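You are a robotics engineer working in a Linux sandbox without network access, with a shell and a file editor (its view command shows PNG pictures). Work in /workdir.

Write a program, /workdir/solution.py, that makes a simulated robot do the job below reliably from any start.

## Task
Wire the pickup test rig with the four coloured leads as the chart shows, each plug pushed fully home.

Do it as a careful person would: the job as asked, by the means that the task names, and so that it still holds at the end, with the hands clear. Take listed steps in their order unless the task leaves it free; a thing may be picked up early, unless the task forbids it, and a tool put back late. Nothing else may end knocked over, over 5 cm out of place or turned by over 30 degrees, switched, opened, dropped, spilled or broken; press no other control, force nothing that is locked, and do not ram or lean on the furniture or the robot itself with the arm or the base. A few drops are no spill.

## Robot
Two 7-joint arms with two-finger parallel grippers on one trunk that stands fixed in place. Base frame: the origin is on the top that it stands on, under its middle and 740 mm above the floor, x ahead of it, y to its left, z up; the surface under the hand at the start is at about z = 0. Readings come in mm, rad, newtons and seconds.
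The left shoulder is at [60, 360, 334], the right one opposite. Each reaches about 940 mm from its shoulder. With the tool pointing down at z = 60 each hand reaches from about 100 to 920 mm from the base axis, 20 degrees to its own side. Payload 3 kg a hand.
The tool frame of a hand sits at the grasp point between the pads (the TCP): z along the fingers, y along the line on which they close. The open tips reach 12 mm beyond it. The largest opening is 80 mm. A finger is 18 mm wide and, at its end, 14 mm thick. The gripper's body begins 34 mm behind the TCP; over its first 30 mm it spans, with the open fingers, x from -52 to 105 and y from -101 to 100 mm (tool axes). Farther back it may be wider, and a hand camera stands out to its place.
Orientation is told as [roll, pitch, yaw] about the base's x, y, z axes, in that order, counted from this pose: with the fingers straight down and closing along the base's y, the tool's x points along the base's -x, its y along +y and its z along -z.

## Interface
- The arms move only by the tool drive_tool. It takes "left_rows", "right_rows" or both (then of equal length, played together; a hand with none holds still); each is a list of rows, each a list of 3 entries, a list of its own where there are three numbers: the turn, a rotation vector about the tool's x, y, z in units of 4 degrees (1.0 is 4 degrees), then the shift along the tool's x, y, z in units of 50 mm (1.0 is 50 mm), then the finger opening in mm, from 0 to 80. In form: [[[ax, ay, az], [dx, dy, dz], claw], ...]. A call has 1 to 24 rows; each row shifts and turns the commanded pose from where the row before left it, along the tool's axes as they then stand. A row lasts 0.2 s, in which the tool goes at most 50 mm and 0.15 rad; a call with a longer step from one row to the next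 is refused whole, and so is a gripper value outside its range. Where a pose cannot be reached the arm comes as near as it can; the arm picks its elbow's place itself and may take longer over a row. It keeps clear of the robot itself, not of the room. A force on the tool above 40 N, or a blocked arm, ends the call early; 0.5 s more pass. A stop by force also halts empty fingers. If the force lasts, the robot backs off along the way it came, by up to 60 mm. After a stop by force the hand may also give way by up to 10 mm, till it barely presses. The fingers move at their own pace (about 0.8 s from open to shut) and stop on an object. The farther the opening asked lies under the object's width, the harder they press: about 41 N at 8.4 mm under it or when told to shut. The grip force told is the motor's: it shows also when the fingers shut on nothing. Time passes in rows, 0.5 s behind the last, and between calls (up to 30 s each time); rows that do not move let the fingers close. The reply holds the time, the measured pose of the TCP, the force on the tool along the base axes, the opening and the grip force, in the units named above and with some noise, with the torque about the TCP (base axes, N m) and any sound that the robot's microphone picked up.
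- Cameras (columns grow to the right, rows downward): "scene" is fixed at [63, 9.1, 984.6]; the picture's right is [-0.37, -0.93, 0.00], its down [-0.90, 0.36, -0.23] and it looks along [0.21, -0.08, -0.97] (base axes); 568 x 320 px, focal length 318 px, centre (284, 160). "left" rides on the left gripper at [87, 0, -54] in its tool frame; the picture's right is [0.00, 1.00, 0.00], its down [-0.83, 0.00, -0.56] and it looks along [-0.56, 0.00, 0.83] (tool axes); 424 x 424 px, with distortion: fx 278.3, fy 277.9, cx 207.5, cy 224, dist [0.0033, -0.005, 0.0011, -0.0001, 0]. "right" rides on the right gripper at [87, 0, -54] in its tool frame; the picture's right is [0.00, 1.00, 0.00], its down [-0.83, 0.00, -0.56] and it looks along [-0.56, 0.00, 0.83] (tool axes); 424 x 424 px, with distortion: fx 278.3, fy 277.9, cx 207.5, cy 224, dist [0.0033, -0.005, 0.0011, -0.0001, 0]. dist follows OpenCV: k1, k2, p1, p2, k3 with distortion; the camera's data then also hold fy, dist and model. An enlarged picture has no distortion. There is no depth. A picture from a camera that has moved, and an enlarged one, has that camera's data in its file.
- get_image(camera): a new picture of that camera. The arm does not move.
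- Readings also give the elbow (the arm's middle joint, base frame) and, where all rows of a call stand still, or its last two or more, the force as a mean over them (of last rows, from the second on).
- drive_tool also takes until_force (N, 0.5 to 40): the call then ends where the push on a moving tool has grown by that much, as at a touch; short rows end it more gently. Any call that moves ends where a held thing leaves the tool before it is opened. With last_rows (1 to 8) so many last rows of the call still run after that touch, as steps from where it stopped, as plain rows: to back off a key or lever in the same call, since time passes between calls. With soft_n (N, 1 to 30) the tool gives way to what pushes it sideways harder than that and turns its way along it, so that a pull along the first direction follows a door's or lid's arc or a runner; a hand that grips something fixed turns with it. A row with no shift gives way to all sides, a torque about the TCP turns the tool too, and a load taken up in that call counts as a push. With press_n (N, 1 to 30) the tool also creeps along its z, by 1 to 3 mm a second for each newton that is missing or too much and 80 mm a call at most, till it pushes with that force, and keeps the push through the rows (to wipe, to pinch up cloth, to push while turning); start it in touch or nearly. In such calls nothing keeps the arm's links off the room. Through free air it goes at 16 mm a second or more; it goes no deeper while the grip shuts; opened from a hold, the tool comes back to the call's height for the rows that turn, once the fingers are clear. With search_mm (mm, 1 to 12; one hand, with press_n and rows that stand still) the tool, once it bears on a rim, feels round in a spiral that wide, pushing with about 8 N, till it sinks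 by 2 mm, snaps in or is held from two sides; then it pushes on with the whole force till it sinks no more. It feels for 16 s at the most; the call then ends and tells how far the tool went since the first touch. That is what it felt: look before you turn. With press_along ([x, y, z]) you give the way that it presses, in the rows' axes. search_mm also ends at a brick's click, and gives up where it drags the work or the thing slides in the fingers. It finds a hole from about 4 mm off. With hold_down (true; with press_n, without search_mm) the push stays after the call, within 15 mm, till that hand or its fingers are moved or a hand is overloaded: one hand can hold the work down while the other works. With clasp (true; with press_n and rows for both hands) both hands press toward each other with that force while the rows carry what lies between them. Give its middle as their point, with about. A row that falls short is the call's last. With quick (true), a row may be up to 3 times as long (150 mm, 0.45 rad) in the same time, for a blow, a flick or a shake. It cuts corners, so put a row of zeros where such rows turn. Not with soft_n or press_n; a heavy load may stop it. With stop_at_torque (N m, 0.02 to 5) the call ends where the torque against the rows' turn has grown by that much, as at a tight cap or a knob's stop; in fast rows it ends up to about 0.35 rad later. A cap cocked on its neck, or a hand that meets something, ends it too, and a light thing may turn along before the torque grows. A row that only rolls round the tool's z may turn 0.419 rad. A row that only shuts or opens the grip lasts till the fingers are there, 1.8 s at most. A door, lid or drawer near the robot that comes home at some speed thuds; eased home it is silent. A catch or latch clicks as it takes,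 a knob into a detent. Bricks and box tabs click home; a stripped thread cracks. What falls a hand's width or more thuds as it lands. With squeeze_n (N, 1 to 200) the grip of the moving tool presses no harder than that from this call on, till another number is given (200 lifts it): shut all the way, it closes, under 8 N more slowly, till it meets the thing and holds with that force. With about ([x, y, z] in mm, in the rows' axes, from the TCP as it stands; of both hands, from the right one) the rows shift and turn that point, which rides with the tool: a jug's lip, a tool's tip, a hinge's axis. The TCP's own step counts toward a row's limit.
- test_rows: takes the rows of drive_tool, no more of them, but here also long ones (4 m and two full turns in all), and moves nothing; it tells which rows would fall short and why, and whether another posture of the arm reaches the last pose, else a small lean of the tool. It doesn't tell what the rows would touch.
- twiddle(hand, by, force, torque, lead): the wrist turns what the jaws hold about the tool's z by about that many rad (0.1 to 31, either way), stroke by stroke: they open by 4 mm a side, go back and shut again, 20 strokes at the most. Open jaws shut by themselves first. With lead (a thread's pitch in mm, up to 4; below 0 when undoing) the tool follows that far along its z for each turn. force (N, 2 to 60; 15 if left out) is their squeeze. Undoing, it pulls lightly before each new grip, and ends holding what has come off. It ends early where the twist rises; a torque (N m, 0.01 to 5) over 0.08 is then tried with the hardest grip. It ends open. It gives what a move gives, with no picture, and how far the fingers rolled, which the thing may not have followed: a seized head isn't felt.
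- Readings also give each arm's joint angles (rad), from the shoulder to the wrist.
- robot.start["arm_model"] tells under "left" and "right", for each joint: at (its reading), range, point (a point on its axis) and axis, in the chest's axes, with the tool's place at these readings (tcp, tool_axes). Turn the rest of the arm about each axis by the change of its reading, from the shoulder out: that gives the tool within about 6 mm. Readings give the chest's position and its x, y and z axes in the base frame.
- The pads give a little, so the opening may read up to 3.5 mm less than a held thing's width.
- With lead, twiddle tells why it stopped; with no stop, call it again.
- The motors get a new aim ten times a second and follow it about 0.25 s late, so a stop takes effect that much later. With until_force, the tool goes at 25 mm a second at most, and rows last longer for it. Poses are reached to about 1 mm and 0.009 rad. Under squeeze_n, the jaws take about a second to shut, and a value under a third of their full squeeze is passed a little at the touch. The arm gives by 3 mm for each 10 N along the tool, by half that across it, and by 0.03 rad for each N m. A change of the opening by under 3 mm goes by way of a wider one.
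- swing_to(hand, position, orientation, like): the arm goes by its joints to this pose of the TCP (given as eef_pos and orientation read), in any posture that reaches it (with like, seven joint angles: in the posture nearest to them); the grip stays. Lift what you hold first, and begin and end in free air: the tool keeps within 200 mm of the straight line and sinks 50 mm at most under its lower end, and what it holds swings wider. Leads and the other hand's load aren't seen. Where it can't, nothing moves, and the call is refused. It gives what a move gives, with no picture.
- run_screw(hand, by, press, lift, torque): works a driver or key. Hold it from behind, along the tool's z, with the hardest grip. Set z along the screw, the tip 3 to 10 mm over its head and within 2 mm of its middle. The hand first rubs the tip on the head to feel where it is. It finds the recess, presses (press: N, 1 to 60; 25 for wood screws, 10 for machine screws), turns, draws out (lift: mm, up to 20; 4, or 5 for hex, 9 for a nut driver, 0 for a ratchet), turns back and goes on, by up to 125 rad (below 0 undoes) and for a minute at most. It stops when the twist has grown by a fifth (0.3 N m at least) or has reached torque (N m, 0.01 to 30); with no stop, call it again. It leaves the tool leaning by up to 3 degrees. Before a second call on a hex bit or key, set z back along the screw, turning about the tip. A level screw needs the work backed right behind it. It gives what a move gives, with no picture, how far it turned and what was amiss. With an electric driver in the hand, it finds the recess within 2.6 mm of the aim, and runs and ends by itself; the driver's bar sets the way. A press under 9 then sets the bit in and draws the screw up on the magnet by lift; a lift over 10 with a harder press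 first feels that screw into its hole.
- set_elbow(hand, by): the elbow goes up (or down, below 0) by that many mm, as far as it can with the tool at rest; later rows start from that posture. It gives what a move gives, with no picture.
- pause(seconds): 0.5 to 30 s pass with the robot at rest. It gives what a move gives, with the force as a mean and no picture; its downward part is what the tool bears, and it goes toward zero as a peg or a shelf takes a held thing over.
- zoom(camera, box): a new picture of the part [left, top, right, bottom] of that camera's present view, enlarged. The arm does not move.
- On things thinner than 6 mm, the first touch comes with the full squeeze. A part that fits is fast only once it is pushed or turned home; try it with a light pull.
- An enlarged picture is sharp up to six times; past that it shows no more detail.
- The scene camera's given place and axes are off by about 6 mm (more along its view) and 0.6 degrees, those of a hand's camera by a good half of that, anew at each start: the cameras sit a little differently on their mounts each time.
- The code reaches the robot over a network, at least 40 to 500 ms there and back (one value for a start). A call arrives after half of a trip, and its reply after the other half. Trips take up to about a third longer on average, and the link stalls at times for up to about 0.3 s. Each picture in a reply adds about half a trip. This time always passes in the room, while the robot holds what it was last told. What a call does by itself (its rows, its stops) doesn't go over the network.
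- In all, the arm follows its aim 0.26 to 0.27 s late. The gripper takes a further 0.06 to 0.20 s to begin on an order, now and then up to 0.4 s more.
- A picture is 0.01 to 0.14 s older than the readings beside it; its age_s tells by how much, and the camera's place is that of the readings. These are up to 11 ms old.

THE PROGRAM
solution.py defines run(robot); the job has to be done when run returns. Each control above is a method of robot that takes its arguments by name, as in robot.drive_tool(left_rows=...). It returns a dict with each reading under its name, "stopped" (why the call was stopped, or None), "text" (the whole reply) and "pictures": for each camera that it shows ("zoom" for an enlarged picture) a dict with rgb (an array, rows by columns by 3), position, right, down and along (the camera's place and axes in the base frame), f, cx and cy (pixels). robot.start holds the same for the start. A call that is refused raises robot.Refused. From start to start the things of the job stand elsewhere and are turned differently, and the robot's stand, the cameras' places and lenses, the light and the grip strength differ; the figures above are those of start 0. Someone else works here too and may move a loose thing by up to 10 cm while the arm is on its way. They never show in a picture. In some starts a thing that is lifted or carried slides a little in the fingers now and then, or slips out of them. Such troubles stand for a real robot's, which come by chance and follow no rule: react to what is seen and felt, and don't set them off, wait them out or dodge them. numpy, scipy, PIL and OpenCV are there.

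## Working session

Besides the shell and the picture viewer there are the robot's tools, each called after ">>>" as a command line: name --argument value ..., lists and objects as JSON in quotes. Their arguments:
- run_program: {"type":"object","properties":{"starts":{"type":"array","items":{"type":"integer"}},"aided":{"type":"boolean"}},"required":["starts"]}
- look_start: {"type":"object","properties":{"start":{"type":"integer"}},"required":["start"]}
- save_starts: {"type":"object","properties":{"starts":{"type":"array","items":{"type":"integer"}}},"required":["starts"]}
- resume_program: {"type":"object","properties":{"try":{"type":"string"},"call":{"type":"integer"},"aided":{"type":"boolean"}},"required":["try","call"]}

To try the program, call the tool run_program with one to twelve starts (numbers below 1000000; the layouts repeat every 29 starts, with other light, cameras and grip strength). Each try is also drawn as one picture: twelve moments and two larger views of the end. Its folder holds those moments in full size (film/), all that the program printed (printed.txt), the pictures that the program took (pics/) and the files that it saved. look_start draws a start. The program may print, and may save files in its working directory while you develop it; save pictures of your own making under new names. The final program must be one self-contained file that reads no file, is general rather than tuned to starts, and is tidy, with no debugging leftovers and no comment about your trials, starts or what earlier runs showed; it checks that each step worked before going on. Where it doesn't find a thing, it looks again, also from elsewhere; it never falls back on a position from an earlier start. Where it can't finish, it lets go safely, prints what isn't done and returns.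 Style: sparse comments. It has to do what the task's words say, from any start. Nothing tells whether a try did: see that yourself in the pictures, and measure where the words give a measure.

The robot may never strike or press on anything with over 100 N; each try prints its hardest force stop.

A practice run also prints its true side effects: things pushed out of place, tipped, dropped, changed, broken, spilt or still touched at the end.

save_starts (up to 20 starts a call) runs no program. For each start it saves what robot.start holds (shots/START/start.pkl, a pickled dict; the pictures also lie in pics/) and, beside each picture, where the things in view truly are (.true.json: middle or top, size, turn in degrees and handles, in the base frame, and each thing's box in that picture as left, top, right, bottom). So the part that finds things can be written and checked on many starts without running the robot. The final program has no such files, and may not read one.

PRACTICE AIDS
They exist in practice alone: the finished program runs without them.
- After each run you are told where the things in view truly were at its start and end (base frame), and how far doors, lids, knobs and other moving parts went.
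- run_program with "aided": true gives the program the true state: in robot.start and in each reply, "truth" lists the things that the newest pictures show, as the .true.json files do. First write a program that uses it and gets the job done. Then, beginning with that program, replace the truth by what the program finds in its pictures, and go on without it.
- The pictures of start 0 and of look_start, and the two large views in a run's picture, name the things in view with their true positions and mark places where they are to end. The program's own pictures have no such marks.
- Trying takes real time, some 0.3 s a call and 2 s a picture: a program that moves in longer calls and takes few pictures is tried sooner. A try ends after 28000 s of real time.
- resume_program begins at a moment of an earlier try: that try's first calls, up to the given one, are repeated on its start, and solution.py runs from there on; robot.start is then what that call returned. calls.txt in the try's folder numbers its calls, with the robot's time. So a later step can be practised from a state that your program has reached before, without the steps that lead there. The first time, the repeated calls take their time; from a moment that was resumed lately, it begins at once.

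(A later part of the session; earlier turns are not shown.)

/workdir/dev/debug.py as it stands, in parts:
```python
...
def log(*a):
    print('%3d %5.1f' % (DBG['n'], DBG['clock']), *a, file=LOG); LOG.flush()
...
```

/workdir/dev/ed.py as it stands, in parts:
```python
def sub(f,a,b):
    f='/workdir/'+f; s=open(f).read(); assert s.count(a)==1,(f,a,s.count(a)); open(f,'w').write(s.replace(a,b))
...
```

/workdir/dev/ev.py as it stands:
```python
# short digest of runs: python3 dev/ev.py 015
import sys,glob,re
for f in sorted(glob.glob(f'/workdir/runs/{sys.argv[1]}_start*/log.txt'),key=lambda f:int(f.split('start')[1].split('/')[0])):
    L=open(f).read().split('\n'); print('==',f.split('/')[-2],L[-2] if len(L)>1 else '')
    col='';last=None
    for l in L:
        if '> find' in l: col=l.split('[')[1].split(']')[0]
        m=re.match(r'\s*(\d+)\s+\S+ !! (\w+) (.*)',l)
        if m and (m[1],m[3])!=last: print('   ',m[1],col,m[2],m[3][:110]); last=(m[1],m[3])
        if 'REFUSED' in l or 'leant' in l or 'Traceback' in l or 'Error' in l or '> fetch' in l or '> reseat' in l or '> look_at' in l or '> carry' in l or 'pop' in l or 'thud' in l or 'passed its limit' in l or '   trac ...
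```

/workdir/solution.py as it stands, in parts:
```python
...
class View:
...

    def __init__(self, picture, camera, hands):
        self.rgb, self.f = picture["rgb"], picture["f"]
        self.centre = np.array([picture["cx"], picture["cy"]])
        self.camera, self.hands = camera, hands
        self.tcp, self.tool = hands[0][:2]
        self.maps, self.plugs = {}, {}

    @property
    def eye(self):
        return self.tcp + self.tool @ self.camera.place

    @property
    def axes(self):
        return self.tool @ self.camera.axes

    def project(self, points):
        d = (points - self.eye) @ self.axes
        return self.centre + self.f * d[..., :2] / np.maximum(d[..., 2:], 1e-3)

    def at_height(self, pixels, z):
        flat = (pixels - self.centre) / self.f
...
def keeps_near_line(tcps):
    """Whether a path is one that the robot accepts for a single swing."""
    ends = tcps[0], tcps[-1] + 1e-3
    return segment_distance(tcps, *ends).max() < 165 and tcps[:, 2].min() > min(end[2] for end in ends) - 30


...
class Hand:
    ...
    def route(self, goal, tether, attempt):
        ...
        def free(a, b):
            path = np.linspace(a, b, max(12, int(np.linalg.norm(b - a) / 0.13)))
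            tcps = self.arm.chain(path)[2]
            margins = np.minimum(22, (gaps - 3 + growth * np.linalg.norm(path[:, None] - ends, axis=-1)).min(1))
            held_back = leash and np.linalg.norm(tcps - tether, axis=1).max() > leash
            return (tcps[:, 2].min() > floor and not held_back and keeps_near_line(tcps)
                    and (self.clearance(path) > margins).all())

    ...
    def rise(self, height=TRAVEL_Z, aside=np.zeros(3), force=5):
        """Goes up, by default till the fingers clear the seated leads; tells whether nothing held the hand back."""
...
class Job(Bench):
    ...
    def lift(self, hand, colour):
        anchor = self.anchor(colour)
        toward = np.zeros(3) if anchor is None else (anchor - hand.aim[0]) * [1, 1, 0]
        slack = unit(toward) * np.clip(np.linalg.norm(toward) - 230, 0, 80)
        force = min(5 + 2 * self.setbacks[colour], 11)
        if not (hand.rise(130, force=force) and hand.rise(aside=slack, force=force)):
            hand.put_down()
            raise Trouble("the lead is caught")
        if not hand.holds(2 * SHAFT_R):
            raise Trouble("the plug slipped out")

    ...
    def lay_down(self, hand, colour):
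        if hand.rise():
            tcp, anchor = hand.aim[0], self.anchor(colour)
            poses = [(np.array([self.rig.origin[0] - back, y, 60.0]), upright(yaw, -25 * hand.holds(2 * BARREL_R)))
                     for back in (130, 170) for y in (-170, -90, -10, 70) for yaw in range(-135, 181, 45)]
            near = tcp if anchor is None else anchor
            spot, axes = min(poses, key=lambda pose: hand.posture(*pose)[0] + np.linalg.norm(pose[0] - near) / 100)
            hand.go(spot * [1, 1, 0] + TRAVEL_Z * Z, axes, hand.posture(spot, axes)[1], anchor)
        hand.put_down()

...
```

```bash
cd /workdir; sed -n 250,285p runs/036_start1020/log.txt | cut -c1-230; echo ------; sed -n 1762,1790p runs/036_start1020/log.txt | cut -c1-230; echo -----; sed -n 1100,1130p runs/036_start1027/log.txt | cut -c1-230
```

```text
171 302.5 > look_again [<G left [295.6 -97.4  13.4] (6.4, 0, 20.0, array([  0. ,   0. , -38.3]), 0.6)> <function shaft_grips at 0x7f697c1bb240>]
172 318.2      . l 0 swing err [-0.8 -0.3  0.1] [294.8 -97.7 205.1] F [0.9 0.6 0.9] g 79.9 q [ 1.   0.1  0.1  2.3 -0.   0.7  0.4]
173 319.9      . l 1  [295.3 -97.3 205.1] F [-0.7  0.   0.1] g 20.5 q [ 1.   0.1  0.1  2.3 -0.   0.7  0.4]
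174 321.3      . l 0 swing err [ 0.   0.4 -0.2] [295.6 -97.  118.2] F [0.3 0.9 0.1] g 20.5 q [ 0.9  0.3  0.2  2.3 -0.1  0.5  0.5]
175 321.3    look left look_again x2.0
175 321.3    plan <white [ 315.7 -114.1    7. ] [-0.739  0.673  0.   ] 0.89> <G left [298.  -98.   13.4] (6.4, 0, 20.0, array([  0. ,   0. , -42.3]), 0.9)> 0.0s
175 321.3 < look_again <G left [298.  -98.   13.4] (6.4, 0, 20.0, array([  0. ,   0. , -42.3]), 0.9)>
175 321.3 > take [<G left [298.  -98.   13.4] (6.4, 0, 20.0, array([  0. ,   0. , -42.3]), 0.9)>]
175 321.3 > close_on [<G left [298.  -98.   13.4] (6.4, 0, 20.0, array([  0. ,   0. , -42.3]), 0.9)> [298.  -98.   13.4]]
176 323.5      . l 0 swing err [-0.3 -0.8  0.2] [297.7 -98.8  60.2] F [ 0.  -0.3  1.1] g 20.5 q [ 1.   0.4  0.1  2.3 -0.1  0.4  0.4]
177 326.9      . l 12 {'until_force': 4} [298.1 -98.3  19. ] F [0.9 0.6 0.4] g 20.5 q [ 1.   0.5  0.1  2.3 -0.1  0.3  0.5] stopped in row 12 (left hand): the force on the tool changed by as much as was asked
178 328.1      . l 2 {'until_force': 4} [298.2 -98.7  13.6] F [0.3 0.3 1.3] g 20.5 q [ 1.   0.5  0.1  2.3 -0.2  0.3  0.5]
179 329.4      . l 1  [298.2 -98.6  13.8] F [ 0.6 -0.1  0.1] g 4.8 q [ 1.   0.5  0.1  2.3 -0.2  0.3  0.5]
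179 329.4 < close_on True
179 329.4 > lift [left white]
180 334.9      . l 10 {'until_force': 7} [297.2 -97.7 129.5] F [-0.1  0.  -0.7] g 4.8 q [ 0.9  0.2  0.2  2.3 -0.1  0.6  0.4]
181 338.8      . l 7 {'until_force': 7} [298.7 -96.4 203.8] F [ 3.2  2.8 -3.4] g 4.9 q [ 0.9  0.1  0.2  2.3 -0.   0.7  0.4]
181 338.8 > hand_over [left <white [-23.4   0.    6.8] [ 1. -0.  0.] 0.89> -145.4]
182 340.3      . l 0 swing err [ 42.9  43.9 -38.5] [ 282.4 -106.1  196.5] F [ 11.   12.7 -11.2] g 5.5 q [0.9 0.1 0.2 2.4 0.1 0.6 0.2] stopped (left hand): the force on the tool passed its limit at 48 N (the readings are from after
182 340.3 !! hand_over the left hand was stopped: stopped (left hand): the force on the tool passed its limit at 48 N (the readings are from after the stop); the commanded pose is now the measured one
184 340.3 !! wire the left hand was stopped: stopped (left hand): the force on the tool passed its limit at 48 N (the readings are from after the stop); the commanded pose is now the measured one
184 340.3 > lay_down [left white]
185 342.8      . l 1 {'until_force': 5} [ 284.7 -102.4  197.9] F [ 6.6  7.4 -8.5] g 5.5 q [0.9 0.1 0.2 2.4 0.1 0.6 0.2] stopped in row 1 (left hand): the force on the tool changed by as much as was asked
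186 347.6      . l 9 {'until_force': 8} [ 282.3 -105.2  102.4] F [-0.1 -0.7 -0.7] g 5.4 q [0.9 0.3 0.2 2.4 0.1 0.4 0.2]
187 352.9      . l 22 {'until_force': 4} [ 284.7 -105.2   17.2] F [1.5 0.6 2.8] g 5.4 q [0.9 0.5 0.2 2.3 0.1 0.2 0.2]
188 354.1      . l 1  [ 284.  -105.4   16.3] F [ 0.9 -0.4  1.8] g 15.1 q [0.9 0.5 0.2 2.3 0.1 0.2 0.2]
189 362.7      . l 16 {'until_force': 5} [ 283.1 -103.9  206.8] F [-0.2 -1.  -0.3] g 15.4 q [0.9 0.1 0.2 2.4 0.1 0.6 0.2]
190 366.5      . l 0 swing err [-0.3  0.1  0.2] [419.7 330.1 500.2] F [0.3 1.2 0.4] g 15.4 q [ 0.  -0.6  0.   2.2  0.   1.5 -1.9]
191 368.1      . l 1  [419.9 329.9 500. ] F [-0.7 -0.4  0.2] g 79.6 q [ 0.  -0.6  0.   2.2  0.   1.5 -1.9]
191 368.1 > inspect []
192 368.1    look left inspect x4.4
193 368.1    look right inspect x4.9
193 368.1    height blue 30 -2.0 [52.0]
194 368.1    look left inspect x4.9
195 368.1    look right inspect x4.1
195 368.1    height blue -67 -2.1 [51.0]
------
1165 1737.8      . r 2 {'until_force': 4} [332.  -64.4  17.9] F [0.2 0.4 2.6] g 20.0 q [ 0.8  0.4  0.   2.7 -0.   0.1  0.3] stopped in row 2 (right hand): the force on the tool changed by as much as was asked
1166 1738.8      . r 1  [331.1 -65.1  18.8] F [0.9 0.9 2.3] g 19.7 q [ 0.8  0.4  0.   2.7 -0.   0.1  0.3]
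1166 1738.8 < close_on False
1167 1743.9      . r 9 {'until_force': 5} [312.2 -94.3 118.3] F [ 0.3  0.5 -0.2] g 19.6 q [ 0.8 -0.1  0.   2.8  0.   0.4  0.3]
1167 1743.9 > close_on [<G right [331.1 -65.9  13.4] (6.4, 0, 20.0, array([ 0.,  0., 31.]), 8.4)> [311.5 -93.7  13.4]]
1168 1745.3      . r 0 swing err [0.3 0.  0. ] [311.8 -93.7  60. ] F [-0.8 -0.9 -0.1] g 19.6 q [ 0.9  0.2 -0.1  2.8  0.1  0.2  0.2]
1169 1748.8      . r 12 {'until_force': 4} [311.8 -93.8  16.6] F [-0.3 -0.2  2.5] g 19.5 q [ 0.8  0.3 -0.   2.8  0.1  0.   0.2] stopped in row 12 (right hand): the force on the tool changed by as much as was asked
1170 1750.1      . r 1 {'until_force': 4} [311.8 -93.8  16.5] F [1.  0.  2.8] g 19.5 q [ 0.8  0.3 -0.   2.8  0.1  0.   0.2] stopped in row 1 (right hand): the force on the tool changed by as much as was asked
1171 1751.2      . r 1  [311.8 -93.8  16.8] F [-0.1  1.1  0.4] g 19.5 q [ 0.8  0.3 -0.   2.8  0.1  0.   0.2]
1172 1754.2      . r 9 {'until_force': 5} [330.8 -67.4  16.8] F [ 0.3 -0.8  1.3] g 19.5 q [ 0.9  0.4 -0.   2.7  0.1  0.1  0.2] stopped in row 9 (right hand): the force on the tool changed by as much as was asked
1173 1755.4      . r 1  [330.8 -67.9  18.1] F [ 0.4 -2.4  5.9] g 3.9 q [ 0.9  0.4 -0.   2.7  0.1  0.1  0.2]
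1173 1755.4 < close_on True
1173 1755.4 > lift [right white]
1174 1760.8      . r 10 {'until_force': 11} [330.1 -68.4 129.9] F [-1.1 -0.2 -0.9] g 3.9 q [ 0.9 -0.  -0.1  2.7 -0.   0.4  0.3]
1175 1765.0      . r 7 {'until_force': 11} [331.4 -65.8 200.4] F [ 3.5  3.  -5.8] g 3.9 q [ 0.9 -0.2 -0.1  2.7 -0.   0.7  0.3] stopped in row 7 (right hand): the force on the tool changed by as much as was asked
1175 1765.0 > hand_over [right <white [-23.1   0.   11.2] [ 1.    -0.    -0.003] 0.68> -177.9]
1176 1766.6      . r 0 swing err [ 26.2  -0.7 -23.1] [305.7 -50.7 211.9] F [ 10.    7.2 -11.4] g 3.9 q [ 0.8 -0.3  0.2  2.7 -0.2  0.6  0.6] stopped (right hand): the force on the tool passed its limit at 54 N (the readings are fro
1176 1766.6 !! hand_over the right hand was stopped: stopped (right hand): the force on the tool passed its limit at 54 N (the readings are from after the stop); the commanded pose is now the measured one
1178 1766.6 !! wire the right hand was stopped: stopped (right hand): the force on the tool passed its limit at 54 N (the readings are from after the stop); the commanded pose is now the measured one
1178 1766.6 > lay_down [right white]
1179 1771.5      . r 0 swing err [ 7.1 -2.4 -6.2] [286.6 -12.4 198.8] F [ 25.2  -1.3 -18.9] g 3.5 q [ 1.  -0.2 -0.   2.7 -0.   0.7 -1.3]
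1179 1771.5 !! lay_down the right hand fell short
1180 1774.0      . r 4 {'until_force': 8} [304.2 -27.9 211.5] F [ 11.6   4.3 -11.6] g 3.5 q [ 1.  -0.2 -0.1  2.7 -0.   0.7 -1.4] stopped in row 4 (right hand): the force on the tool changed by as much as was asked
1180 1774.0 > lay_down [right white]
1181 1775.3      . r 0 swing err [ 6.6 -2.5 -5.8] [286.1 -12.5 199.2] F [ 25.   -0.1 -19.1] g 3.5 q [ 1.  -0.2 -0.   2.7 -0.   0.7 -1.3]
1181 1775.3 !! lay_down the right hand fell short
1182 1777.9      . r 4 {'until_force': 8} [306.4 -28.7 213. ] F [ 10.8   4.2 -10.7] g 3.5 q [ 1.  -0.2 -0.1  2.7 -0.   0.7 -1.4] stopped in row 4 (right hand): the force on the tool changed by as much as was asked
1182 1777.9 > lay_down [right white]
1183 1779.3      . r 0 swing err [ 7.2 -2.3 -5.5] [286.7 -12.3 199.5] F [ 24.1   0.  -18.1] g 3.5 q [ 1.  -0.2 -0.   2.7 -0.   0.7 -1.3]
-----
650 974.0 > look_again [<G right [302.  -54.5  13.4] (6.4, 0, 20.0, array([ 0. ,  0. , 59.8]), 5.5)> <function shaft_grips at 0x7fbd550fb240>]
651 981.7      . r 0 swing err [-0.1  0.2  0.2] [301.9 -54.3 205.2] F [-0.2  0.   0.8] g 79.5 q [ 0.8 -0.3  0.1  2.7  0.   0.7 -0.2]
652 983.3      . r 1  [302.1 -54.4 205.2] F [ 0.6 -0.3 -0.1] g 20.0 q [ 0.8 -0.3  0.1  2.7  0.   0.7 -0.2]
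653 984.6      . r 0 swing err [0.3 0.1 0.2] [302.3 -54.4 118.6] F [-0.1  0.7  0.3] g 20.0 q [ 0.8 -0.   0.1  2.8 -0.   0.4 -0.1]
654 984.6    look right look_again x1.9
654 984.6    plan <yellow [309.9 -29.7   7. ] [-0.353 -0.935  0.   ] 0.67> <G right [301.4 -52.2  13.4] (6.4, 0, 20.0, array([ 0. ,  0. , 57.3]), 4.9)> 0.1s
654 984.6 < look_again <G right [301.4 -52.2  13.4] (6.4, 0, 20.0, array([ 0. ,  0. , 57.3]), 4.9)>
654 984.6 > take [<G right [301.4 -52.2  13.4] (6.4, 0, 20.0, array([ 0. ,  0. , 57.3]), 4.9)>]
654 984.6 > close_on [<G right [301.4 -52.2  13.4] (6.4, 0, 20.0, array([ 0. ,  0. , 57.3]), 4.9)> [301.4 -52.2  13.4]]
655 986.6      . r 0 swing err [0.  0.3 0.3] [301.4 -51.9  60.3] F [ 0.5 -0.9  1. ] g 20.0 q [ 0.9  0.2  0.   2.7 -0.   0.2 -0.1]
656 990.0      . r 12 {'until_force': 4} [301.6 -51.3  17.8] F [ 0.2 -0.2  1. ] g 20.0 q [ 0.9  0.4  0.   2.7 -0.   0.1 -0.1] stopped in row 12 (right hand): the force on the tool changed by as much as was asked
657 991.2      . r 2 {'until_force': 4} [301.7 -51.4  16.8] F [0.1 0.1 3.5] g 20.0 q [ 0.9  0.4  0.   2.7 -0.   0.1 -0.1] stopped in row 2 (right hand): the force on the tool changed by as much as was asked
658 992.1      . r 1  [300.8 -52.1  17.4] F [0.8 1.1 0.3] g 20.0 q [ 0.9  0.4  0.   2.7 -0.   0.1 -0.1]
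659 993.5      . r 1  [300.6 -52.1  17.6] F [-1.  -0.3  1.3] g 4.7 q [ 0.9  0.4  0.   2.7 -0.   0.1 -0.1]
659 993.5 < close_on True
659 993.5 > lift [right yellow]
660 998.8      . r 10 {'until_force': 11} [301.5 -52.5 129. ] F [-0.3  0.2  0.1] g 4.6 q [ 0.9 -0.   0.1  2.8  0.   0.4 -0.1]
661 1002.5      . r 7 {'until_force': 11} [301.5 -52.7 203.6] F [-0.2 -0.4 -0.9] g 4.6 q [ 0.8 -0.3  0.1  2.7  0.   0.7 -0.1]
661 1002.5 > hand_over [right <yellow [-23.8   0.   10.6] [ 1. -0.  0.] 0.67> -101.5]
662 1005.1      . r 0 swing err [  9.8  -4.5 -11.3] [249.4 -54.5 223.7] F [-0.5  0.  -0.1] g 4.7 q [ 1.2 -0.3  0.   2.7 -0.7  1.   1.1] stopped (right hand): the force on the tool passed its limit at 43 N (the readings are from af
662 1005.1 !! hand_over the right hand was stopped: stopped (right hand): the force on the tool passed its limit at 43 N (the readings are from after the stop); the commanded pose is now the measured one
664 1005.1 !! wire the right hand was stopped: stopped (right hand): the force on the tool passed its limit at 43 N (the readings are from after the stop); the commanded pose is now the measured one
664 1005.1 > lay_down [right yellow]
665 1008.0      . r 0 swing err [ 0.2 -0.3  0.1] [279.8  69.7 205.1] F [-0.6  0.  -0.5] g 4.7 q [ 1.1 -0.  -0.   2.4  0.   0.7  0.3]
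666 1013.0      . r 9 {'until_force': 8} [280.1  69.8  99.7] F [0.1 0.4 0.7] g 4.7 q [1.1 0.2 0.  2.5 0.  0.4 0.3]
667 1018.4      . r 22 {'until_force': 4} [279.4  69.3  17.6] F [-0.8 -0.1  1.4] g 4.6 q [ 1.1  0.5  0.   2.4 -0.   0.2  0.3] stopped in row 22 (right hand): the force on the tool changed by as much as was asked
668 1019.6      . r 1 {'until_force': 4} [280.3  70.3  16.4] F [-0.6 -0.6 -0.3] g 4.6 q [ 1.1  0.5  0.   2.4 -0.   0.2  0.3] stopped in row 1 (right hand): the force on the tool changed by as much as was asked
669 1020.7      . r 1  [280.3  70.3  16.4] F [-0.1  0.8 -0.3] g 15.0 q [ 1.1  0.5  0.   2.4 -0.   0.2  0.3]
670 1028.9      . r 16 {'until_force': 5} [279.   69.5 205.1] F [ 0.1  0.3 -0.3] g 14.6 q [ 1.1 -0.   0.   2.4  0.   0.7  0.3]
671 1032.8      . r 0 swing err [ 0.1 -0.7 -0.3] [ 420.1 -330.7  499.7] F [ 0.7 -1.1 -0.7] g 14.6 q [ 0.  -0.6  0.   2.2  0.   1.5 -1.9]
672 1034.4      . r 1  [ 420.  -330.1  499.8] F [ 0.  -0.3 -0.8] g 79.9 q [ 0.  -0.6  0.   2.2  0.   1.5 -1.9]
```

```bash
cd /workdir; cat > dev/t40.py <<'E'
import glob,re,numpy as np
rows=[]
for f in sorted(glob.glob('runs/0[23]*_start*/log.txt')):
    L=open(f).read().split('\n')
    for i,l in enumerate(L):
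        if '> hand_over' in l:
            m=re.search(r'F \[([^\]]*)\]',L[i-1])
            if not m: continue
            F=np.array(m.group(1).split(),float)
            nxt=[x for x in L[i+1:i+4] if 'swing' in x]
            m2=re.search(r'F \[([^\]]*)\]',nxt[0]) if nxt else None
            F2=np.array(m2.group(1).split(),float) if m2 else np.zeros(3)
            bad=any('passed its limit' in x or 'fell short' in x for x in L[i+1:i+4])
            rows.append((np.linalg.norm(F),np.linalg.norm(F2),bad,f.split('/')[1],l.split()[0],F))
print(len(rows), np.percentile([r[0] for r in rows],[50,90,99]))
for r in sorted(rows,key=lambda r:-r[0])[:14]: print('%.1f %.1f'%r[:2],*r[2:])
print()
for r in sorted(rows,key=lambda r:-r[1])[:10]: print('%.1f %.1f'%r[:2],*r[2:])
print([r for r in rows if r[2]])
E
python3 dev/t40.py; grep -n "passed its limit" runs/0[23]*/log.txt | grep -v '!!' | cut -c1-200; ls runs/036_start1027 runs/036_start1027/film | head -40
```

```text
597 [0.80622577 1.31529464 1.81346709]
7.4 16.8 True 036_start1020 1175 [ 3.5  3.  -5.8]
5.4 20.2 True 036_start1020 181 [ 3.2  2.8 -3.4]
2.2 0.4 False 022_start17 127 [ 0.7  0.3 -2.1]
1.9 0.9 False 026_start6 323 [ 0.  -1.7  0.9]
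1.9 0.8 False 036_start1024 130 [ 1.   0.1 -1.6]
1.9 1.0 False 020_start0 86 [-1.5 -0.5 -1. ]
1.8 1.3 False 035_start1001 456 [-1.8  0.  -0.2]
1.8 0.9 False 036_start1024 408 [-0.1 -1.5  1. ]
1.8 1.0 False 023_start10 378 [ 0.3 -0.4 -1.7]
1.7 0.4 False 036_start1023 269 [-0.1  0.4 -1.7]
1.7 0.6 False 024_start9 122 [0.7 0.4 1.5]
1.7 1.2 False 022_start17 343 [-1.4 -0.3 -0.9]
1.7 0.9 False 023_start1 50 [ 0.2  1.6 -0.5]
1.7 0.3 False 024_start6 517 [-1.6 -0.3  0.4]

5.4 20.2 True 036_start1020 181 [ 3.2  2.8 -3.4]
7.4 16.8 True 036_start1020 1175 [ 3.5  3.  -5.8]
0.9 13.9 False 036_start1025 361 [ 0.7  0.4 -0.4]
0.6 2.9 False 020_start13 198 [ 0.2 -0.3  0.5]
1.0 2.8 False 020_start13 224 [-0.5  0.8 -0.2]
0.8 2.4 False 022_start2 324 [-0.3 -0.6 -0.4]
1.1 2.2 False 024_start5 471 [-0.3 -0.8 -0.7]
1.0 2.2 False 024_start5 432 [ 0.5 -0.7 -0.6]
1.7 2.0 False 035_start1015 272 [ 1.5 -0.2  0.7]
0.3 1.9 False 029_start46 50 [-0.1 -0.1 -0.3]
[(np.float64(5.44426303552648), np.float64(20.192325274717618), True, '036_start1020', '181', array([ 3.2,  2.8, -3.4])), (np.float64(7.408778576796583), np.float64(16.786899654194638), True, '036_start1020', '1175', array([ 3.5,  3. , -5.8])), (np.float64(1.004987562112089), np.float64(0.5099019513592785), True, '036_start1027', '661', array([-0.2, -0.4, -0.9]))]
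runs/022_start13/log.txt:467:323 555.3      . r 1  [251.2  55.7  12.2] F [ 0.9  0.8 -0.8] g 5.1 q [ 1.1  0.5  0.   2.5 -0.   0.2  0.2] stopped in row 1 (right hand): the force on the tool passed its l
runs/022_start17/log.txt:417:291 572.9      . l 0 swing err [69.6 24.4 21.1] [278.4 -73.5 138.9] F [26.5 10.5 -5.2] g 76.0 q [ 1.1  0.2  0.   2.4 -0.1  0.6 -3.2] stopped (left hand): the force on the 
runs/022_start7/log.txt:132: 97 160.7      . l 4  [ 304.2 -227.9   32.9] F [ 0.  -0.1  0.1] g 18.2 q [ 1.2  0.7 -0.   1.8  0.   0.6 -0.3] stopped in row 2 (left hand): the force on the tool passed its
runs/022_start7/log.txt:586:411 669.7      . l 0 swing err [ -99.  -381.5 -328.2] [321.  -51.5 171.8] F [ -3.6  -6.4 -13.2] g 26.0 q [ 0.9  0.1  0.1  2.4  0.1  0.7 -1.6] heard: pop stopped (left hand)
runs/022_start7/log.txt:612:<run_path>.Trouble: the left hand was stopped: stopped (left hand): the force on the tool passed its limit at 44 N (the readings are from after the stop); the commanded pos
runs/023_start21/log.txt:399:240 455.8      . r 0 swing err [-0.7  0.8  3.3] [355.9 -37.4  36.9] F [ 1.6 -0.4  0.4] g 19.5 q [ 0.9  0.4 -0.2  2.6 -0.4  0.1 -0.4] stopped (right hand): the force on the
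runs/023_start21/log.txt:432:258 479.9      . l 0 swing err [ 1.5 -2.1 21.3] [357.8 -39.6  54.9] F [-0.9 -0.6 -0.2] g 20.0 q [ 0.8  0.4  0.1  2.4 -0.6  0.3 -3.2] stopped (left hand): the force on the 
runs/023_start21/log.txt:968:580 1000.1      . l 0 swing err [ 1.8 -1.7 20.2] [352.9 -38.5  53.8] F [-0.3  0.8  0.4] g 20.5 q [ 0.8  0.4  0.1  2.4 -0.6  0.3 -3.2] stopped (left hand): the force on the
runs/023_start21/log.txt:1055:637 1082.4      . r 4 {'until_force': 25} [282.3 -28.6 175.4] F [ 13.1   3.9 -10. ] g 52.4 q [ 0.8 -0.1  0.2  2.7  0.1  0.7 -1.9] stopped in row 3 (right hand): the force
runs/023_start21/log.txt:1056:638 1083.7      . r 0 swing err [ -62.4  271.  -268.5] [357.6 -59.  231.5] F [  4.5  10.6 -14.7] g 58.4 q [ 0.6 -0.2  0.2  2.6  0.   0.8 -1.9] stopped (right hand): the f
runs/023_start7/log.txt:699:461 832.0      . r 7 {'until_force': 25} [ 353.1 -107.4  137.5] F [  5.1   7.5 -15.1] g 46.1 q [0.5 0.  0.1 2.6 0.3 0.9 0.4] stopped in row 3 (right hand): the force on the
runs/023_start7/log.txt:775:506 921.3      . r 24 {'until_force': 4} [234.4   9.3  12.6] F [ 0.2 -0.3  1.4] g 3.7 q [ 1.   0.4  0.   2.6 -0.2  0.1  0.5] stopped in row 24 (right hand): the force on th
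runs/036_start1020/log.txt:268:182 340.3      . l 0 swing err [ 42.9  43.9 -38.5] [ 282.4 -106.1  196.5] F [ 11.   12.7 -11.2] g 5.5 q [0.9 0.1 0.2 2.4 0.1 0.6 0.2] stopped (left hand): the force on t
runs/036_start1020/log.txt:1778:1176 1766.6      . r 0 swing err [ 26.2  -0.7 -23.1] [305.7 -50.7 211.9] F [ 10.    7.2 -11.4] g 3.9 q [ 0.8 -0.3  0.2  2.7 -0.2  0.6  0.6] stopped (right hand): the fo
runs/036_start1027/log.txt:1119:662 1005.1      . r 0 swing err [  9.8  -4.5 -11.3] [249.4 -54.5 223.7] F [-0.5  0.  -0.1] g 4.7 q [ 1.2 -0.3  0.   2.7 -0.7  1.   1.1] stopped (right hand): the force 
runs/036_start1027:
calls.txt
dbg.pkl
film
film.png
log.txt
pics
printed.txt
solution.py

runs/036_start1027/film:
00_0s.png
01_38s.png
02_80s.png
03_123s.png
04_178s.png
05_255s.png
06_400s.png
07_555s.png
08_723s.png
09_847s.png
10_990s.png
11_1109s.png
```

```bash
cd /workdir; cat src/e_arm.py; python3 dev/ev.py 036 | cut -c1-130 | grep -v "> fetch\|> carry\|look_at" | head -150
```

```text
ROOM_Y = 522.0
HAND_BALLS = 15
POST = np.array([[10, 0, z, 28] for z in range(100, 900, 40)] + [[10, 0, 10, 55], [45, 0, 75, 38]], float)


def apply(matrices, vectors):
    return (matrices @ vectors[..., None])[..., 0]


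def angle_about(axis, u, v):
    return np.arctan2(np.cross(u, v) @ axis, (u * v).sum(-1) - (u @ axis) * (v @ axis))


def two_turns(first, second, u, v, sign):
    """The angles about two perpendicular axes, the second one turned first, that take u to v."""
    a, b = v @ first, u @ second
    rest = (u * u).sum(-1) - a ** 2 - b ** 2
    middle = np.column_stack([a, b, sign * np.sqrt(np.where(rest < 0, np.nan, rest))])
    middle = middle @ [first, second, np.cross(first, second)]
    return angle_about(first, middle, v), angle_about(second, u, middle)


def ball_gaps(these, those):
    apart = np.linalg.norm(these[..., None, :3] - those[..., None, :, :3], axis=-1)
    return (apart - these[..., None, 3] - those[..., None, :, 3]).min((-1, -2))


class Arm:
    """Where the joints put the links, and which joint angles give a pose of the tool."""

    def __init__(self, reading, name):
        model, chest = reading["arm_model"][name], np.array(reading["chest axes"])
        self.zero = np.array(model["at"])
        self.low, self.high = np.array(model["range"]).T
        self.points, self.tcp = (reading["chest position"] + np.array(model[k]) @ chest for k in ("point", "tcp"))
        self.axes, self.tool = unit(np.array(model["axis"]) @ chest), (np.array(model["tool_axes"]) @ chest).T

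    def turned(self, joint, angles):
        cross, angles = np.cross(np.eye(3), self.axes[joint]), angles[:, None, None]
        return np.eye(3) + np.sin(angles) * cross + (1 - np.cos(angles)) * (cross @ cross)

    def chain(self, q):
        """Joint points, joint axes, TCP and tool axes for rows of joint angles."""
        rotation, origin = np.tile(np.eye(3), (len(q), 1, 1)), np.zeros((len(q), 3))
        points, axes = [], []
        for joint, angles in enumerate((q - self.zero).T):
            points.append(origin + rotation @ self.points[joint])
            axes.append(rotation @ self.axes[joint])
            rotation = rotation @ self.turned(joint, angles)
            origin = points[-1] - rotation @ self.points[joint]
        return points, axes, origin + rotation @ self.tcp, rotation @ self.tool

    def postures(self, tcp, tool):
        """The elbow-up postures for a pose, one for each small step of the last joint."""
        shoulder, elbow, wrist, flange = self.points[[0, 3, 4, 6]]
        t7 = np.linspace(self.low[6], self.high[6], 160) - self.zero[6]
        whole = tool @ self.tool.T
        r6 = whole @ self.turned(6, -t7)
        reach = shoulder - tcp - whole @ (flange - self.tcp) - r6 @ (wrist - flange)
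        fore, upper = wrist - elbow, shoulder - elbow
        cosine = (fore @ fore + upper @ upper - (reach ** 2).sum(1)) / (2 * np.sqrt((fore @ fore) * (upper @ upper)))
        bend = angle_about(self.axes[3], fore, upper)
        t4 = bend - np.sign(bend) * np.arccos(np.where(abs(cosine) > 1, np.nan, cosine))
        found = []
        for wrist_sign, shoulder_sign in itertools.product((1, -1), repeat=2):
            t5, t6 = two_turns(*self.axes[4:6], apply(r6.transpose(0, 2, 1), reach),
                               self.turned(3, -t4) @ upper - fore, wrist_sign)
            r3 = r6 @ self.turned(5, -t6) @ self.turned(4, -t5) @ self.turned(3, -t4)
            t1, t2 = two_turns(*self.axes[:2], np.tile(self.axes[2], (len(t7), 1)), r3 @ self.axes[2], shoulder_sign)
            t3 = angle_about(self.axes[2], self.axes[3], self.turned(1, -t2) @ self.turned(0, -t1) @ r3 @ self.axes[3])
            found.append(np.column_stack([t1, t2, t3, t4, t5, t6, t7]))
        q = np.vstack(found) + self.zero
        # With the upper arm upright, the first and third joints stand in for each other.
        erect = (abs(q[:, 1]) < 0.15) & (abs(q[:, 1] * np.sin(q[:, 2])) < 0.03)
        q[erect, :3] = np.column_stack([q[:, 0] + q[:, 2], q[:, 1] * np.cos(q[:, 2]), 0 * q[:, 2]])[erect]
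        q = (q - self.low) % (2 * np.pi) + self.low
        return q[((q > self.low + 0.05) & (q < self.high - 0.05)).all(1) & (abs(q[:, 2]) < 1.3)]

    def strain(self, q):
        """A cost for postures with the elbow or forearm twisted, the wrist straight or a joint near its end."""
        ends = np.maximum(0.3 - np.minimum(q - self.low, self.high - q), 0)
        return (2 * q[:, 2] ** 2 + 0.5 * q[:, 4] ** 2 + 60 * (ends ** 2).sum(1)
                + 6 * np.maximum(0.5 - q[:, 5], 0) ** 2)

    def balls(self, q):
        """The arm as balls (x, y, z, radius): eight from the base to the upper arm, seven on to the wrist, the hand."""
        p, axis, tcp, tool = self.chain(q)
        balls = [(p[0] * [1, 1, 0.1] - 35 * X, 115), (p[0] * [1, 1, 0.35], 88), (p[0] * [1, 1, 0.65], 82)]
        balls += [(p[0] + d * axis[1], 62) for d in (-68, 68)] + [(p[0] + t * (p[2] - p[0]), 62) for t in (.3, .6, .85)]
        forearm = axis[4] * np.sign(((p[3] - p[4]) * axis[4]).sum(1, keepdims=True))
        balls += [(p[3] + d * axis[3], 58) for d in (-55, 55)] + [(p[4] + d * forearm, 62) for d in (300, 200, 100)]
        balls += [(p[4] + d * axis[5], 55) for d in (-50, 50)]
        balls += [(tcp + tool @ place, r) for place, r in (
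            ([0, 0, -207], 55), ([0, 0, -140], 48), ([0, -72, -66], 34), ([0, 72, -66], 34), ([-15, 0, -66], 38),
            ([94, 0, -67], 22), ([0, 0, -10], 24))]
        return np.stack([np.column_stack([place, np.full(len(q), r)]) for place, r in balls], 1)

    def clearance(self, q, others, rig):
        """The least gap to the room, to the arm's own upper parts and to other balls."""
        balls = self.balls(q)
        places, radii = balls[:, 5:, :3], balls[:, 5:, 3]
        room = np.minimum(ROOM_Y - abs(places[..., 1]), places[..., 2] + 25)
        if rig:
            room = np.minimum(room, rig.distance(places) + 25)
            back = (CHART_FOOT - rig.to_rig(places)[..., 0]) * 0.85 + places[..., 2] * 0.52
            room = np.minimum(room, np.maximum(back, places[..., 2] - CHART_TOP))
        return np.min([(room - radii).min(1), ball_gaps(balls[:, HAND_BALLS:], balls[:, :8]),
                       ball_gaps(balls[:, 5:], others)], 0)
== 036_start1020 1594 2277.2 real 4021
   * white 136 262.6  USED swing_to [ 337.  -180.1  281.4] [ 0.3 -0.1  0.   2.3  0.4  1.7 -1.3] it found no way there; nothing mov
    140 white hand_over the plug was not handed over
    142 white wire the plug was not handed over
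   * white 182 340.3  .2] stopped (left hand): the force on the tool passed its limit at 48 N (the readings are from after the sto
    182 white hand_over the left hand was stopped: stopped (left hand): the force on the tool passed its limit at 48 N (the readin
   * white 182 340.3  ol passed its limit at 48 N (the readings are from after the stop); the commanded pose is now the measured o
    184 white wire the left hand was stopped: stopped (left hand): the force on the tool passed its limit at 48 N (the readings a
   * white 184 340.3  ol passed its limit at 48 N (the readings are from after the stop); the commanded pose is now the measured o
    253 white take the fingers did not get hold of the lead
    255 white wire the fingers did not get hold of the lead
   * white 312 492.0  ray([ 0. ,  0. , 45.9]), 6.2)> <white [ 301.9 -120.1    7. ] [-0.629  0.777  0.   ] 0.68> [-27.3 120.1   0. 
    371 white look_again there is no room for the fingers
    373 white wire there is no room for the fingers
    435 white lift the lead is caught
    437 white wire the lead is caught
    521 white take the fingers did not get hold of the lead
    523 white wire the fingers did not get hold of the lead
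    569 white look_again the plug is not where it was seen
    571 white relocate the plug is not where it was seen
   * white 617 892.5  8.6 -193.4   83.2] [380.8   9.7  51.7] [ 83. 110. 125. 108.  82.  57.  39.  23.  12.   9.  19.  41.  58.  55
   * white 617 892.5    0. ,    0. , -129.6]), 4.2)> <white [380.8   9.7  51.7] [ 0.23   0.765 -0.601] 0.00> [-131.3   15.3   -0. 
   * red 738 1140.0 738 1140.0 > reseat [4]
    745 red reseat the seated plug could not be gripped
   * red 759 1183.5 759 1183.5 > reseat [4]
    766 red reseat the seated plug could not be gripped
   * red 780 1227.2 780 1227.2 > reseat [4]
   * yellow 864 1387.9   0. ,   0. , 179.7]), 10.4)> <yellow [367.8  31.    7. ] [-0.087 -0.996  0.   ] 0.72> [-118.3   -6.     0.
    957 white look_again the plug is not where it was seen
    959 white wire the plug is not where it was seen
    1017 white take the fingers did not get hold of the lead
    1019 white wire the fingers did not get hold of the lead
    1068 white look_again the plug is not where it was seen
    1070 white wire the plug is not where it was seen
    1096 white look_again the plug is not where it was seen
    1098 white wire the plug is not where it was seen
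   * white 1140 1708. 1140 1708.6    trace 6 [ 550.3 -285.2    5.8] [ 550.3 -285.2    5.8] [6.]
    1140 white relocate the white cable cannot be gripped
   * white 1176 1766. 6] stopped (right hand): the force on the tool passed its limit at 54 N (the readings are from after the sto
    1176 white hand_over the right hand was stopped: stopped (right hand): the force on the tool passed its limit at 54 N (the rea
   * white 1176 1766. ol passed its limit at 54 N (the readings are from after the stop); the commanded pose is now the measured o
    1178 white wire the right hand was stopped: stopped (right hand): the force on the tool passed its limit at 54 N (the readings
   * white 1178 1766. ol passed its limit at 54 N (the readings are from after the stop); the commanded pose is now the measured o
    1179 white lay_down the right hand fell short
    1181 white lay_down the right hand fell short
    1183 white lay_down the right hand fell short
   * white 1201 1822. 1201 1822.8 > reseat [2]
    1250 white take the fingers did not get hold of the lead
    1252 white wire the fingers did not get hold of the lead
   * white 1286 1937. 1286 1937.7    trace 90 [ 551.3 -286.7    4. ] [ 595.4 -354.5   10.6] [ 4.  4. 13.]
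    1286 white relocate the white cable cannot be gripped
    1311 white look_again there is no room for the fingers
    1313 white wire there is no room for the fingers
   * white 1358 2010. 1358 2010.9    trace 222 [492.2 148.3  53.7] [561.6  -9.8  16.5] [54. 60. 60. 60. 61. 61. 44. 22.]
    1358 white relocate the white cable cannot be gripped
    1371 white look_again there is no room for the fingers
    1373 white wire there is no room for the fingers
   * white 1408 2071. 1408 2071.6    trace 222 [491.6 158.7  52.4] [639.5 161.3  25.5] [52. 67. 85. 96. 94. 82. 57. 31.]
    1408 white relocate the white cable cannot be gripped
   * white 1449 2107. 1449 2107.6    trace 222 [495.4 158.2  54. ] [640.3 156.6  20.1] [54. 63. 82. 96. 93. 76. 51. 26.]
    1449 white relocate the white cable cannot be gripped
    1462 white look_again there is no room for the fingers
    1464 white wire there is no room for the fingers
   * white 1499 2168. 1499 2168.3    trace 108 [ 551.2 -286.7    4. ] [ 607.7 -366.2    4.4] [ 4.  4. 11. 11.]
    1499 white relocate the white cable cannot be gripped
    1524 white look_again there is no room for the fingers
    1526 white wire there is no room for the fingers
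   * white 1561 2236. 1561 2236.2    trace 108 [ 549.5 -283.8    4.4] [ 607.1 -364.9    3.1] [ 4.  7. 11.  8.]
    1561 white relocate the white cable cannot be gripped
    1584 white look_again there is no room for the fingers
    1586 white wire there is no room for the fingers
== 036_start1021 474 814.6 real 1348
   * blue  92 154.4  y([   0. ,    0. , -160.3]), 0.1)> <blue [ 225.7 -268.1    7. ] [-0.948 -0.32   0.   ] 0.84> [-1.1 68.1  0. ]
   * red 331 585.4  331 585.4 > reseat [4]
   * yellow 416 719.6  ay([  0.,   0., 171.]), 6.4)> <yellow [356.5 -17.    7. ] [-0.159 -0.987  0.   ] 0.73> [-106.9   -8.     0.
== 036_start1022 721 1165.1 real 1859
   * white 171 283.6   array([0. , 0. , 0.3]), 4.2)> <white [ 308.3 -178.     7. ] [-0.141  0.99   0.   ] 0.83> [-58.6   3.    0. 
   * red 292 489.9  0, array([  0. ,   0. , 138.1]), 3.8)> <red [143.9 -45.    7. ] [-0.669 -0.744  0.   ] 0.90> [55.8 20.   0. ]]
    428 yellow fetch no yellow plug was found
    446 yellow fetch no yellow plug was found
   * yellow 481 787.8  [  0. ,   0. , 170.6]), 3.7)> <yellow [304.7  33.8   7. ] [-0.207 -0.978  0.   ] 0.75> [-105.    -8.8    0.
    484 yellow take the fingers did not get hold of the lead
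    486 yellow carry the fingers did not get hold of the lead
   * yellow 515 827.9  360.5  90.1  85.2] [313.1  84.4   1.1] [ 85. 110. 110.  99.  89.  78.  69.  53.  35.  26.  20.  14.   7.   
   * yellow 515 827.9  array([ 0.,  0., 96.]), 9.2)> <yellow [313.1  84.4   1.1] [-0.151 -0.986 -0.074] 0.00> [-113.4  -59.4    0.
    522 yellow take the fingers did not get hold of the lead
    524 yellow carry the fingers did not get hold of the lead
   * yellow 555 898.4  361.7  89.8  82.5] [343.7 125.3  94.9] [ 83. 105.  95.  81.  70.  61.  54.  30.  11.  16.  40.  64.  81.  9
   * yellow 555 898.4  ay([ 0. ,  0. , 94.8]), 4.8)> <yellow [343.7 125.3  94.9] [ 0.532 -0.807  0.256] 0.00> [-144.   -25.3   -0.
   * yellow 593 960.1  593 960.1    trace 222 [305.8  68.6  11.8] [318.8 245.9  77. ] [12. 15. 28. 41. 49. 60. 66. 74.]
   * yellow 593 960.1  array([ 0. ,  0. , 84.6]), 8.5)> <yellow [298.6  34.6   8.4] [-0.194 -0.969 -0.149] 0.54> [-73.9 -34.6  -0.
    627 yellow take the fingers did not get hold of the lead
    629 yellow wire the fingers did not get hold of the lead
   * yellow 657 1055.6 ay([  0. ,   0. , -18.3]), 6.8)> <yellow [285.1  -6.1   7. ] [-0.258 -0.966  0.   ] 0.67> [-85.4 -18.9   0.
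== 036_start1023 540 805.5 real 1426
   * white 136 221.7  2] g 0.1 q [ 0.5 -0.  -0.1  2.5  0.6  1.7 -2.2] heard: thud stopped (right hand): the held thing left the to
    136 white hand_over the right hand was stopped: stopped (right hand): the held thing left the tool; the commanded pose is now 
    138 white wire the right hand was stopped: stopped (right hand): the held thing left the tool; the commanded pose is now the 
   * white 179 244.5  179 244.5    trace 222 [348.  -67.2  11.8] [447.9  91.9  64.5] [12. 27. 39. 48. 57. 62. 65. 66.]
   * white 179 244.5  array([ 0. ,  0. , 37.7]), 11.0)> <white [323.  -92.5   8.4] [-0.705 -0.698 -0.129] 0.81> [-73.4 -57.5  -0. 
    186 white take the fingers did not get hold of the lead
    188 white carry the fingers did not get hold of the lead
   * white 232 297.8  ray([  0. ,   0. , -37.2]), 7.4)> <white [325.  -96.4   8.1] [-0.677 -0.728 -0.107] 0.82> [-50.4 -78.6  -0. 
    236 white take the fingers did not get hold of the lead
    238 white carry the fingers did not get hold of the lead
    276 white hand_over the plug was not handed over
    278 white wire the plug was not handed over
== 036_start1024 477 702.2 real 1312
   * yellow 299 457.2  array([  0.,   0., -18.]), 3.7)> <yellow [321.8 -37.8   7. ] [-0.288 -0.958  0.   ] 0.82> [-72.1  12.8   0.
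    305 yellow carry the lead slipped out
   * yellow 335 502.3  ay([  0. ,   0. , -19.3]), 6.9)> <yellow [326.5 -35.6   7. ] [-0.326 -0.945  0.   ] 0.73> [-76.8  10.6   0.
    338 yellow take the fingers did not get hold of the lead
    340 yellow carry the fingers did not get hold of the lead
   * yellow 370 538.2  [  0. ,   0. , 179.8]), 3.4)> <yellow [356.9 -33.7   7. ] [ 0.036 -0.999  0.   ] 0.82> [-107.2    8.7    0.
== 036_start1025 387 610.4 real 1186
   * yellow 330 518.4  [  0. ,   0. , 175.9]), 5.3)> <yellow [364.4 -28.7   7. ] [-0.102 -0.995  0.   ] 0.55> [-114.7    3.7    0.
== 036_start1026 691 954.5 real 1691
   * blue  43  61.7  USED swing_to [ 220.  -242.7  120. ] [ 1.3  0.4  0.   1.9  0.1  0.9 -0.1] it found no way there; nothing move
    84 blue take the fingers did not get hold of the lead
    86 blue wire the fingers did not get hold of the lead
   * blue 110 170.2     0. ,    0. , -163.4]), 2.3)> <blue [ 282.  -206.9    9.1] [-0.943 -0.282 -0.175] 0.88> [-57.3 -18.1  -0. ]
   * white 254 355.4   array([0., 0., 4.]), 2.9)> <white [ 353.5 -155.5    7. ] [-0.279  0.96   0.   ] 0.73> [-103.8    5.5    0. 
   * white 327 469.7  327 469.7 > reseat [7]
    497 yellow look_again the plug is not where it was seen
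    499 yellow relocate the plug is not where it was seen
    525 yellow look_again the plug is not where it was seen
    527 yellow relocate the plug is not where it was seen
   * yellow 555 773.7  555 773.7    trace 6 [362.8  -6.1   6.5] [362.8  -6.1   6.5] [6.]
    555 yellow relocate the yellow cable cannot be gripped
    578 yellow look_again the plug is not where it was seen
    580 yellow relocate the plug is not where it was seen
    606 yellow look_again the plug is not where it was seen
    608 yellow relocate the plug is not where it was seen
   * yellow 630 837.0  630 837.0    trace 222 [368.2  45.8   7.6] [339.7 227.6  51.4] [ 8.  2.  9. 19. 25. 27. 31. 48.]
   * yellow 630 837.0    0. ,   0. , -59.4]), 10.8)> <yellow [364.3  11.6   7. ] [-0.134 -0.991  0.   ] 0.82> [ -89.6 -111.6    0.
== 036_start1027 719 1106.7 real 1963
   * white 202 308.6   array([0. , 0. , 4.1]), 4.0)> <white [ 350.5 -220.3    7. ] [-0.202  0.979  0.   ] 0.72> [-75.9  20.3   0. 
   * yellow 398 645.6  y([ 0. ,  0. , -0.1]), 11.5)> <yellow [367.8  -7.6   7. ] [-0.087 -0.996  0.   ] 0.70> [-118.2  -17.4    0.
    402 yellow take the fingers did not get hold of the lead
    404 yellow carry the fingers did not get hold of the lead
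    432 yellow look_again the plug is not where it was seen
    434 yellow relocate the plug is not where it was seen
   * yellow 458 716.1  458 716.1    trace 6 [368.  -22.5   6.5] [368.  -22.5   6.5] [6.]
    458 yellow relocate the yellow cable cannot be gripped
    489 yellow take the fingers did not get hold of the lead
    491 yellow wire the fingers did not get hold of the lead
   * yellow 519 785.3  ay([ 0. ,  0. , -2.2]), 9.4)> <yellow [368.   -6.7   7. ] [-0.153 -0.988  0.   ] 0.54> [-118.5  -43.3    0.
    557 yellow take the fingers did not get hold of the lead
    559 yellow wire the fingers did not get hold of the lead
   * yellow 587 886.6  ay([  0. ,   0. , -94.1]), 4.8)> <yellow [307.3 -31.5   7. ] [-0.319 -0.948  0.   ] 0.62> [-57.8  31.5   0.
```

```bash
cd /workdir; cat > /tmp/e1.py <<'E'
exec(open('dev/ed.py').read())
sub(H,'''    @property
    def parked(self):''','''    @property
    def held_back(self):
        return np.linalg.norm(self.force) > 4

    @property
    def parked(self):''')
sub(H,'''            held_back = leash and np.linalg.norm(tcps - tether, axis=1).max() > leash
            return (tcps[:, 2].min() > floor and not held_back and keeps_near_line(tcps)''','''            taut = leash and np.linalg.norm(tcps - tether, axis=1).max() > leash
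            return (tcps[:, 2].min() > floor and not taut and keeps_near_line(tcps)''')
sub(J,'''        if not (hand.rise(130, force=force) and hand.rise(aside=slack, force=force)):''','''        if not (hand.rise(130, force=force) and hand.rise(aside=slack, force=force)) or hand.held_back:''')
sub(J,'''        if hand.rise():
            tcp, anchor''','''        if hand.rise() and not hand.held_back:
            tcp, anchor''')
E
python3 /tmp/e1.py; cat dev/ed.py; cat src/*.py > solution.py; python3 -c "import solution"; awk 'length>120' solution.py | wc -l
```

```text
def sub(f,a,b):
    f='/workdir/'+f; s=open(f).read(); assert s.count(a)==1,(f,a,s.count(a)); open(f,'w').write(s.replace(a,b))
def block(f,start,end,new):
    f='/workdir/'+f; s=open(f).read(); i=s.index(start); j=s.index(end,i) if end else len(s); open(f,'w').write(s[:i]+new+s[j:])
A,B,C,D,T,E,H,G,J='src/a_geom.py src/b_view.py src/c_rig.py src/d_plug.py src/d_trace.py src/e_arm.py src/f_hand.py src/g_grasp.py src/h_job.py'.split(); DBG='dev/debug.py'
0
```

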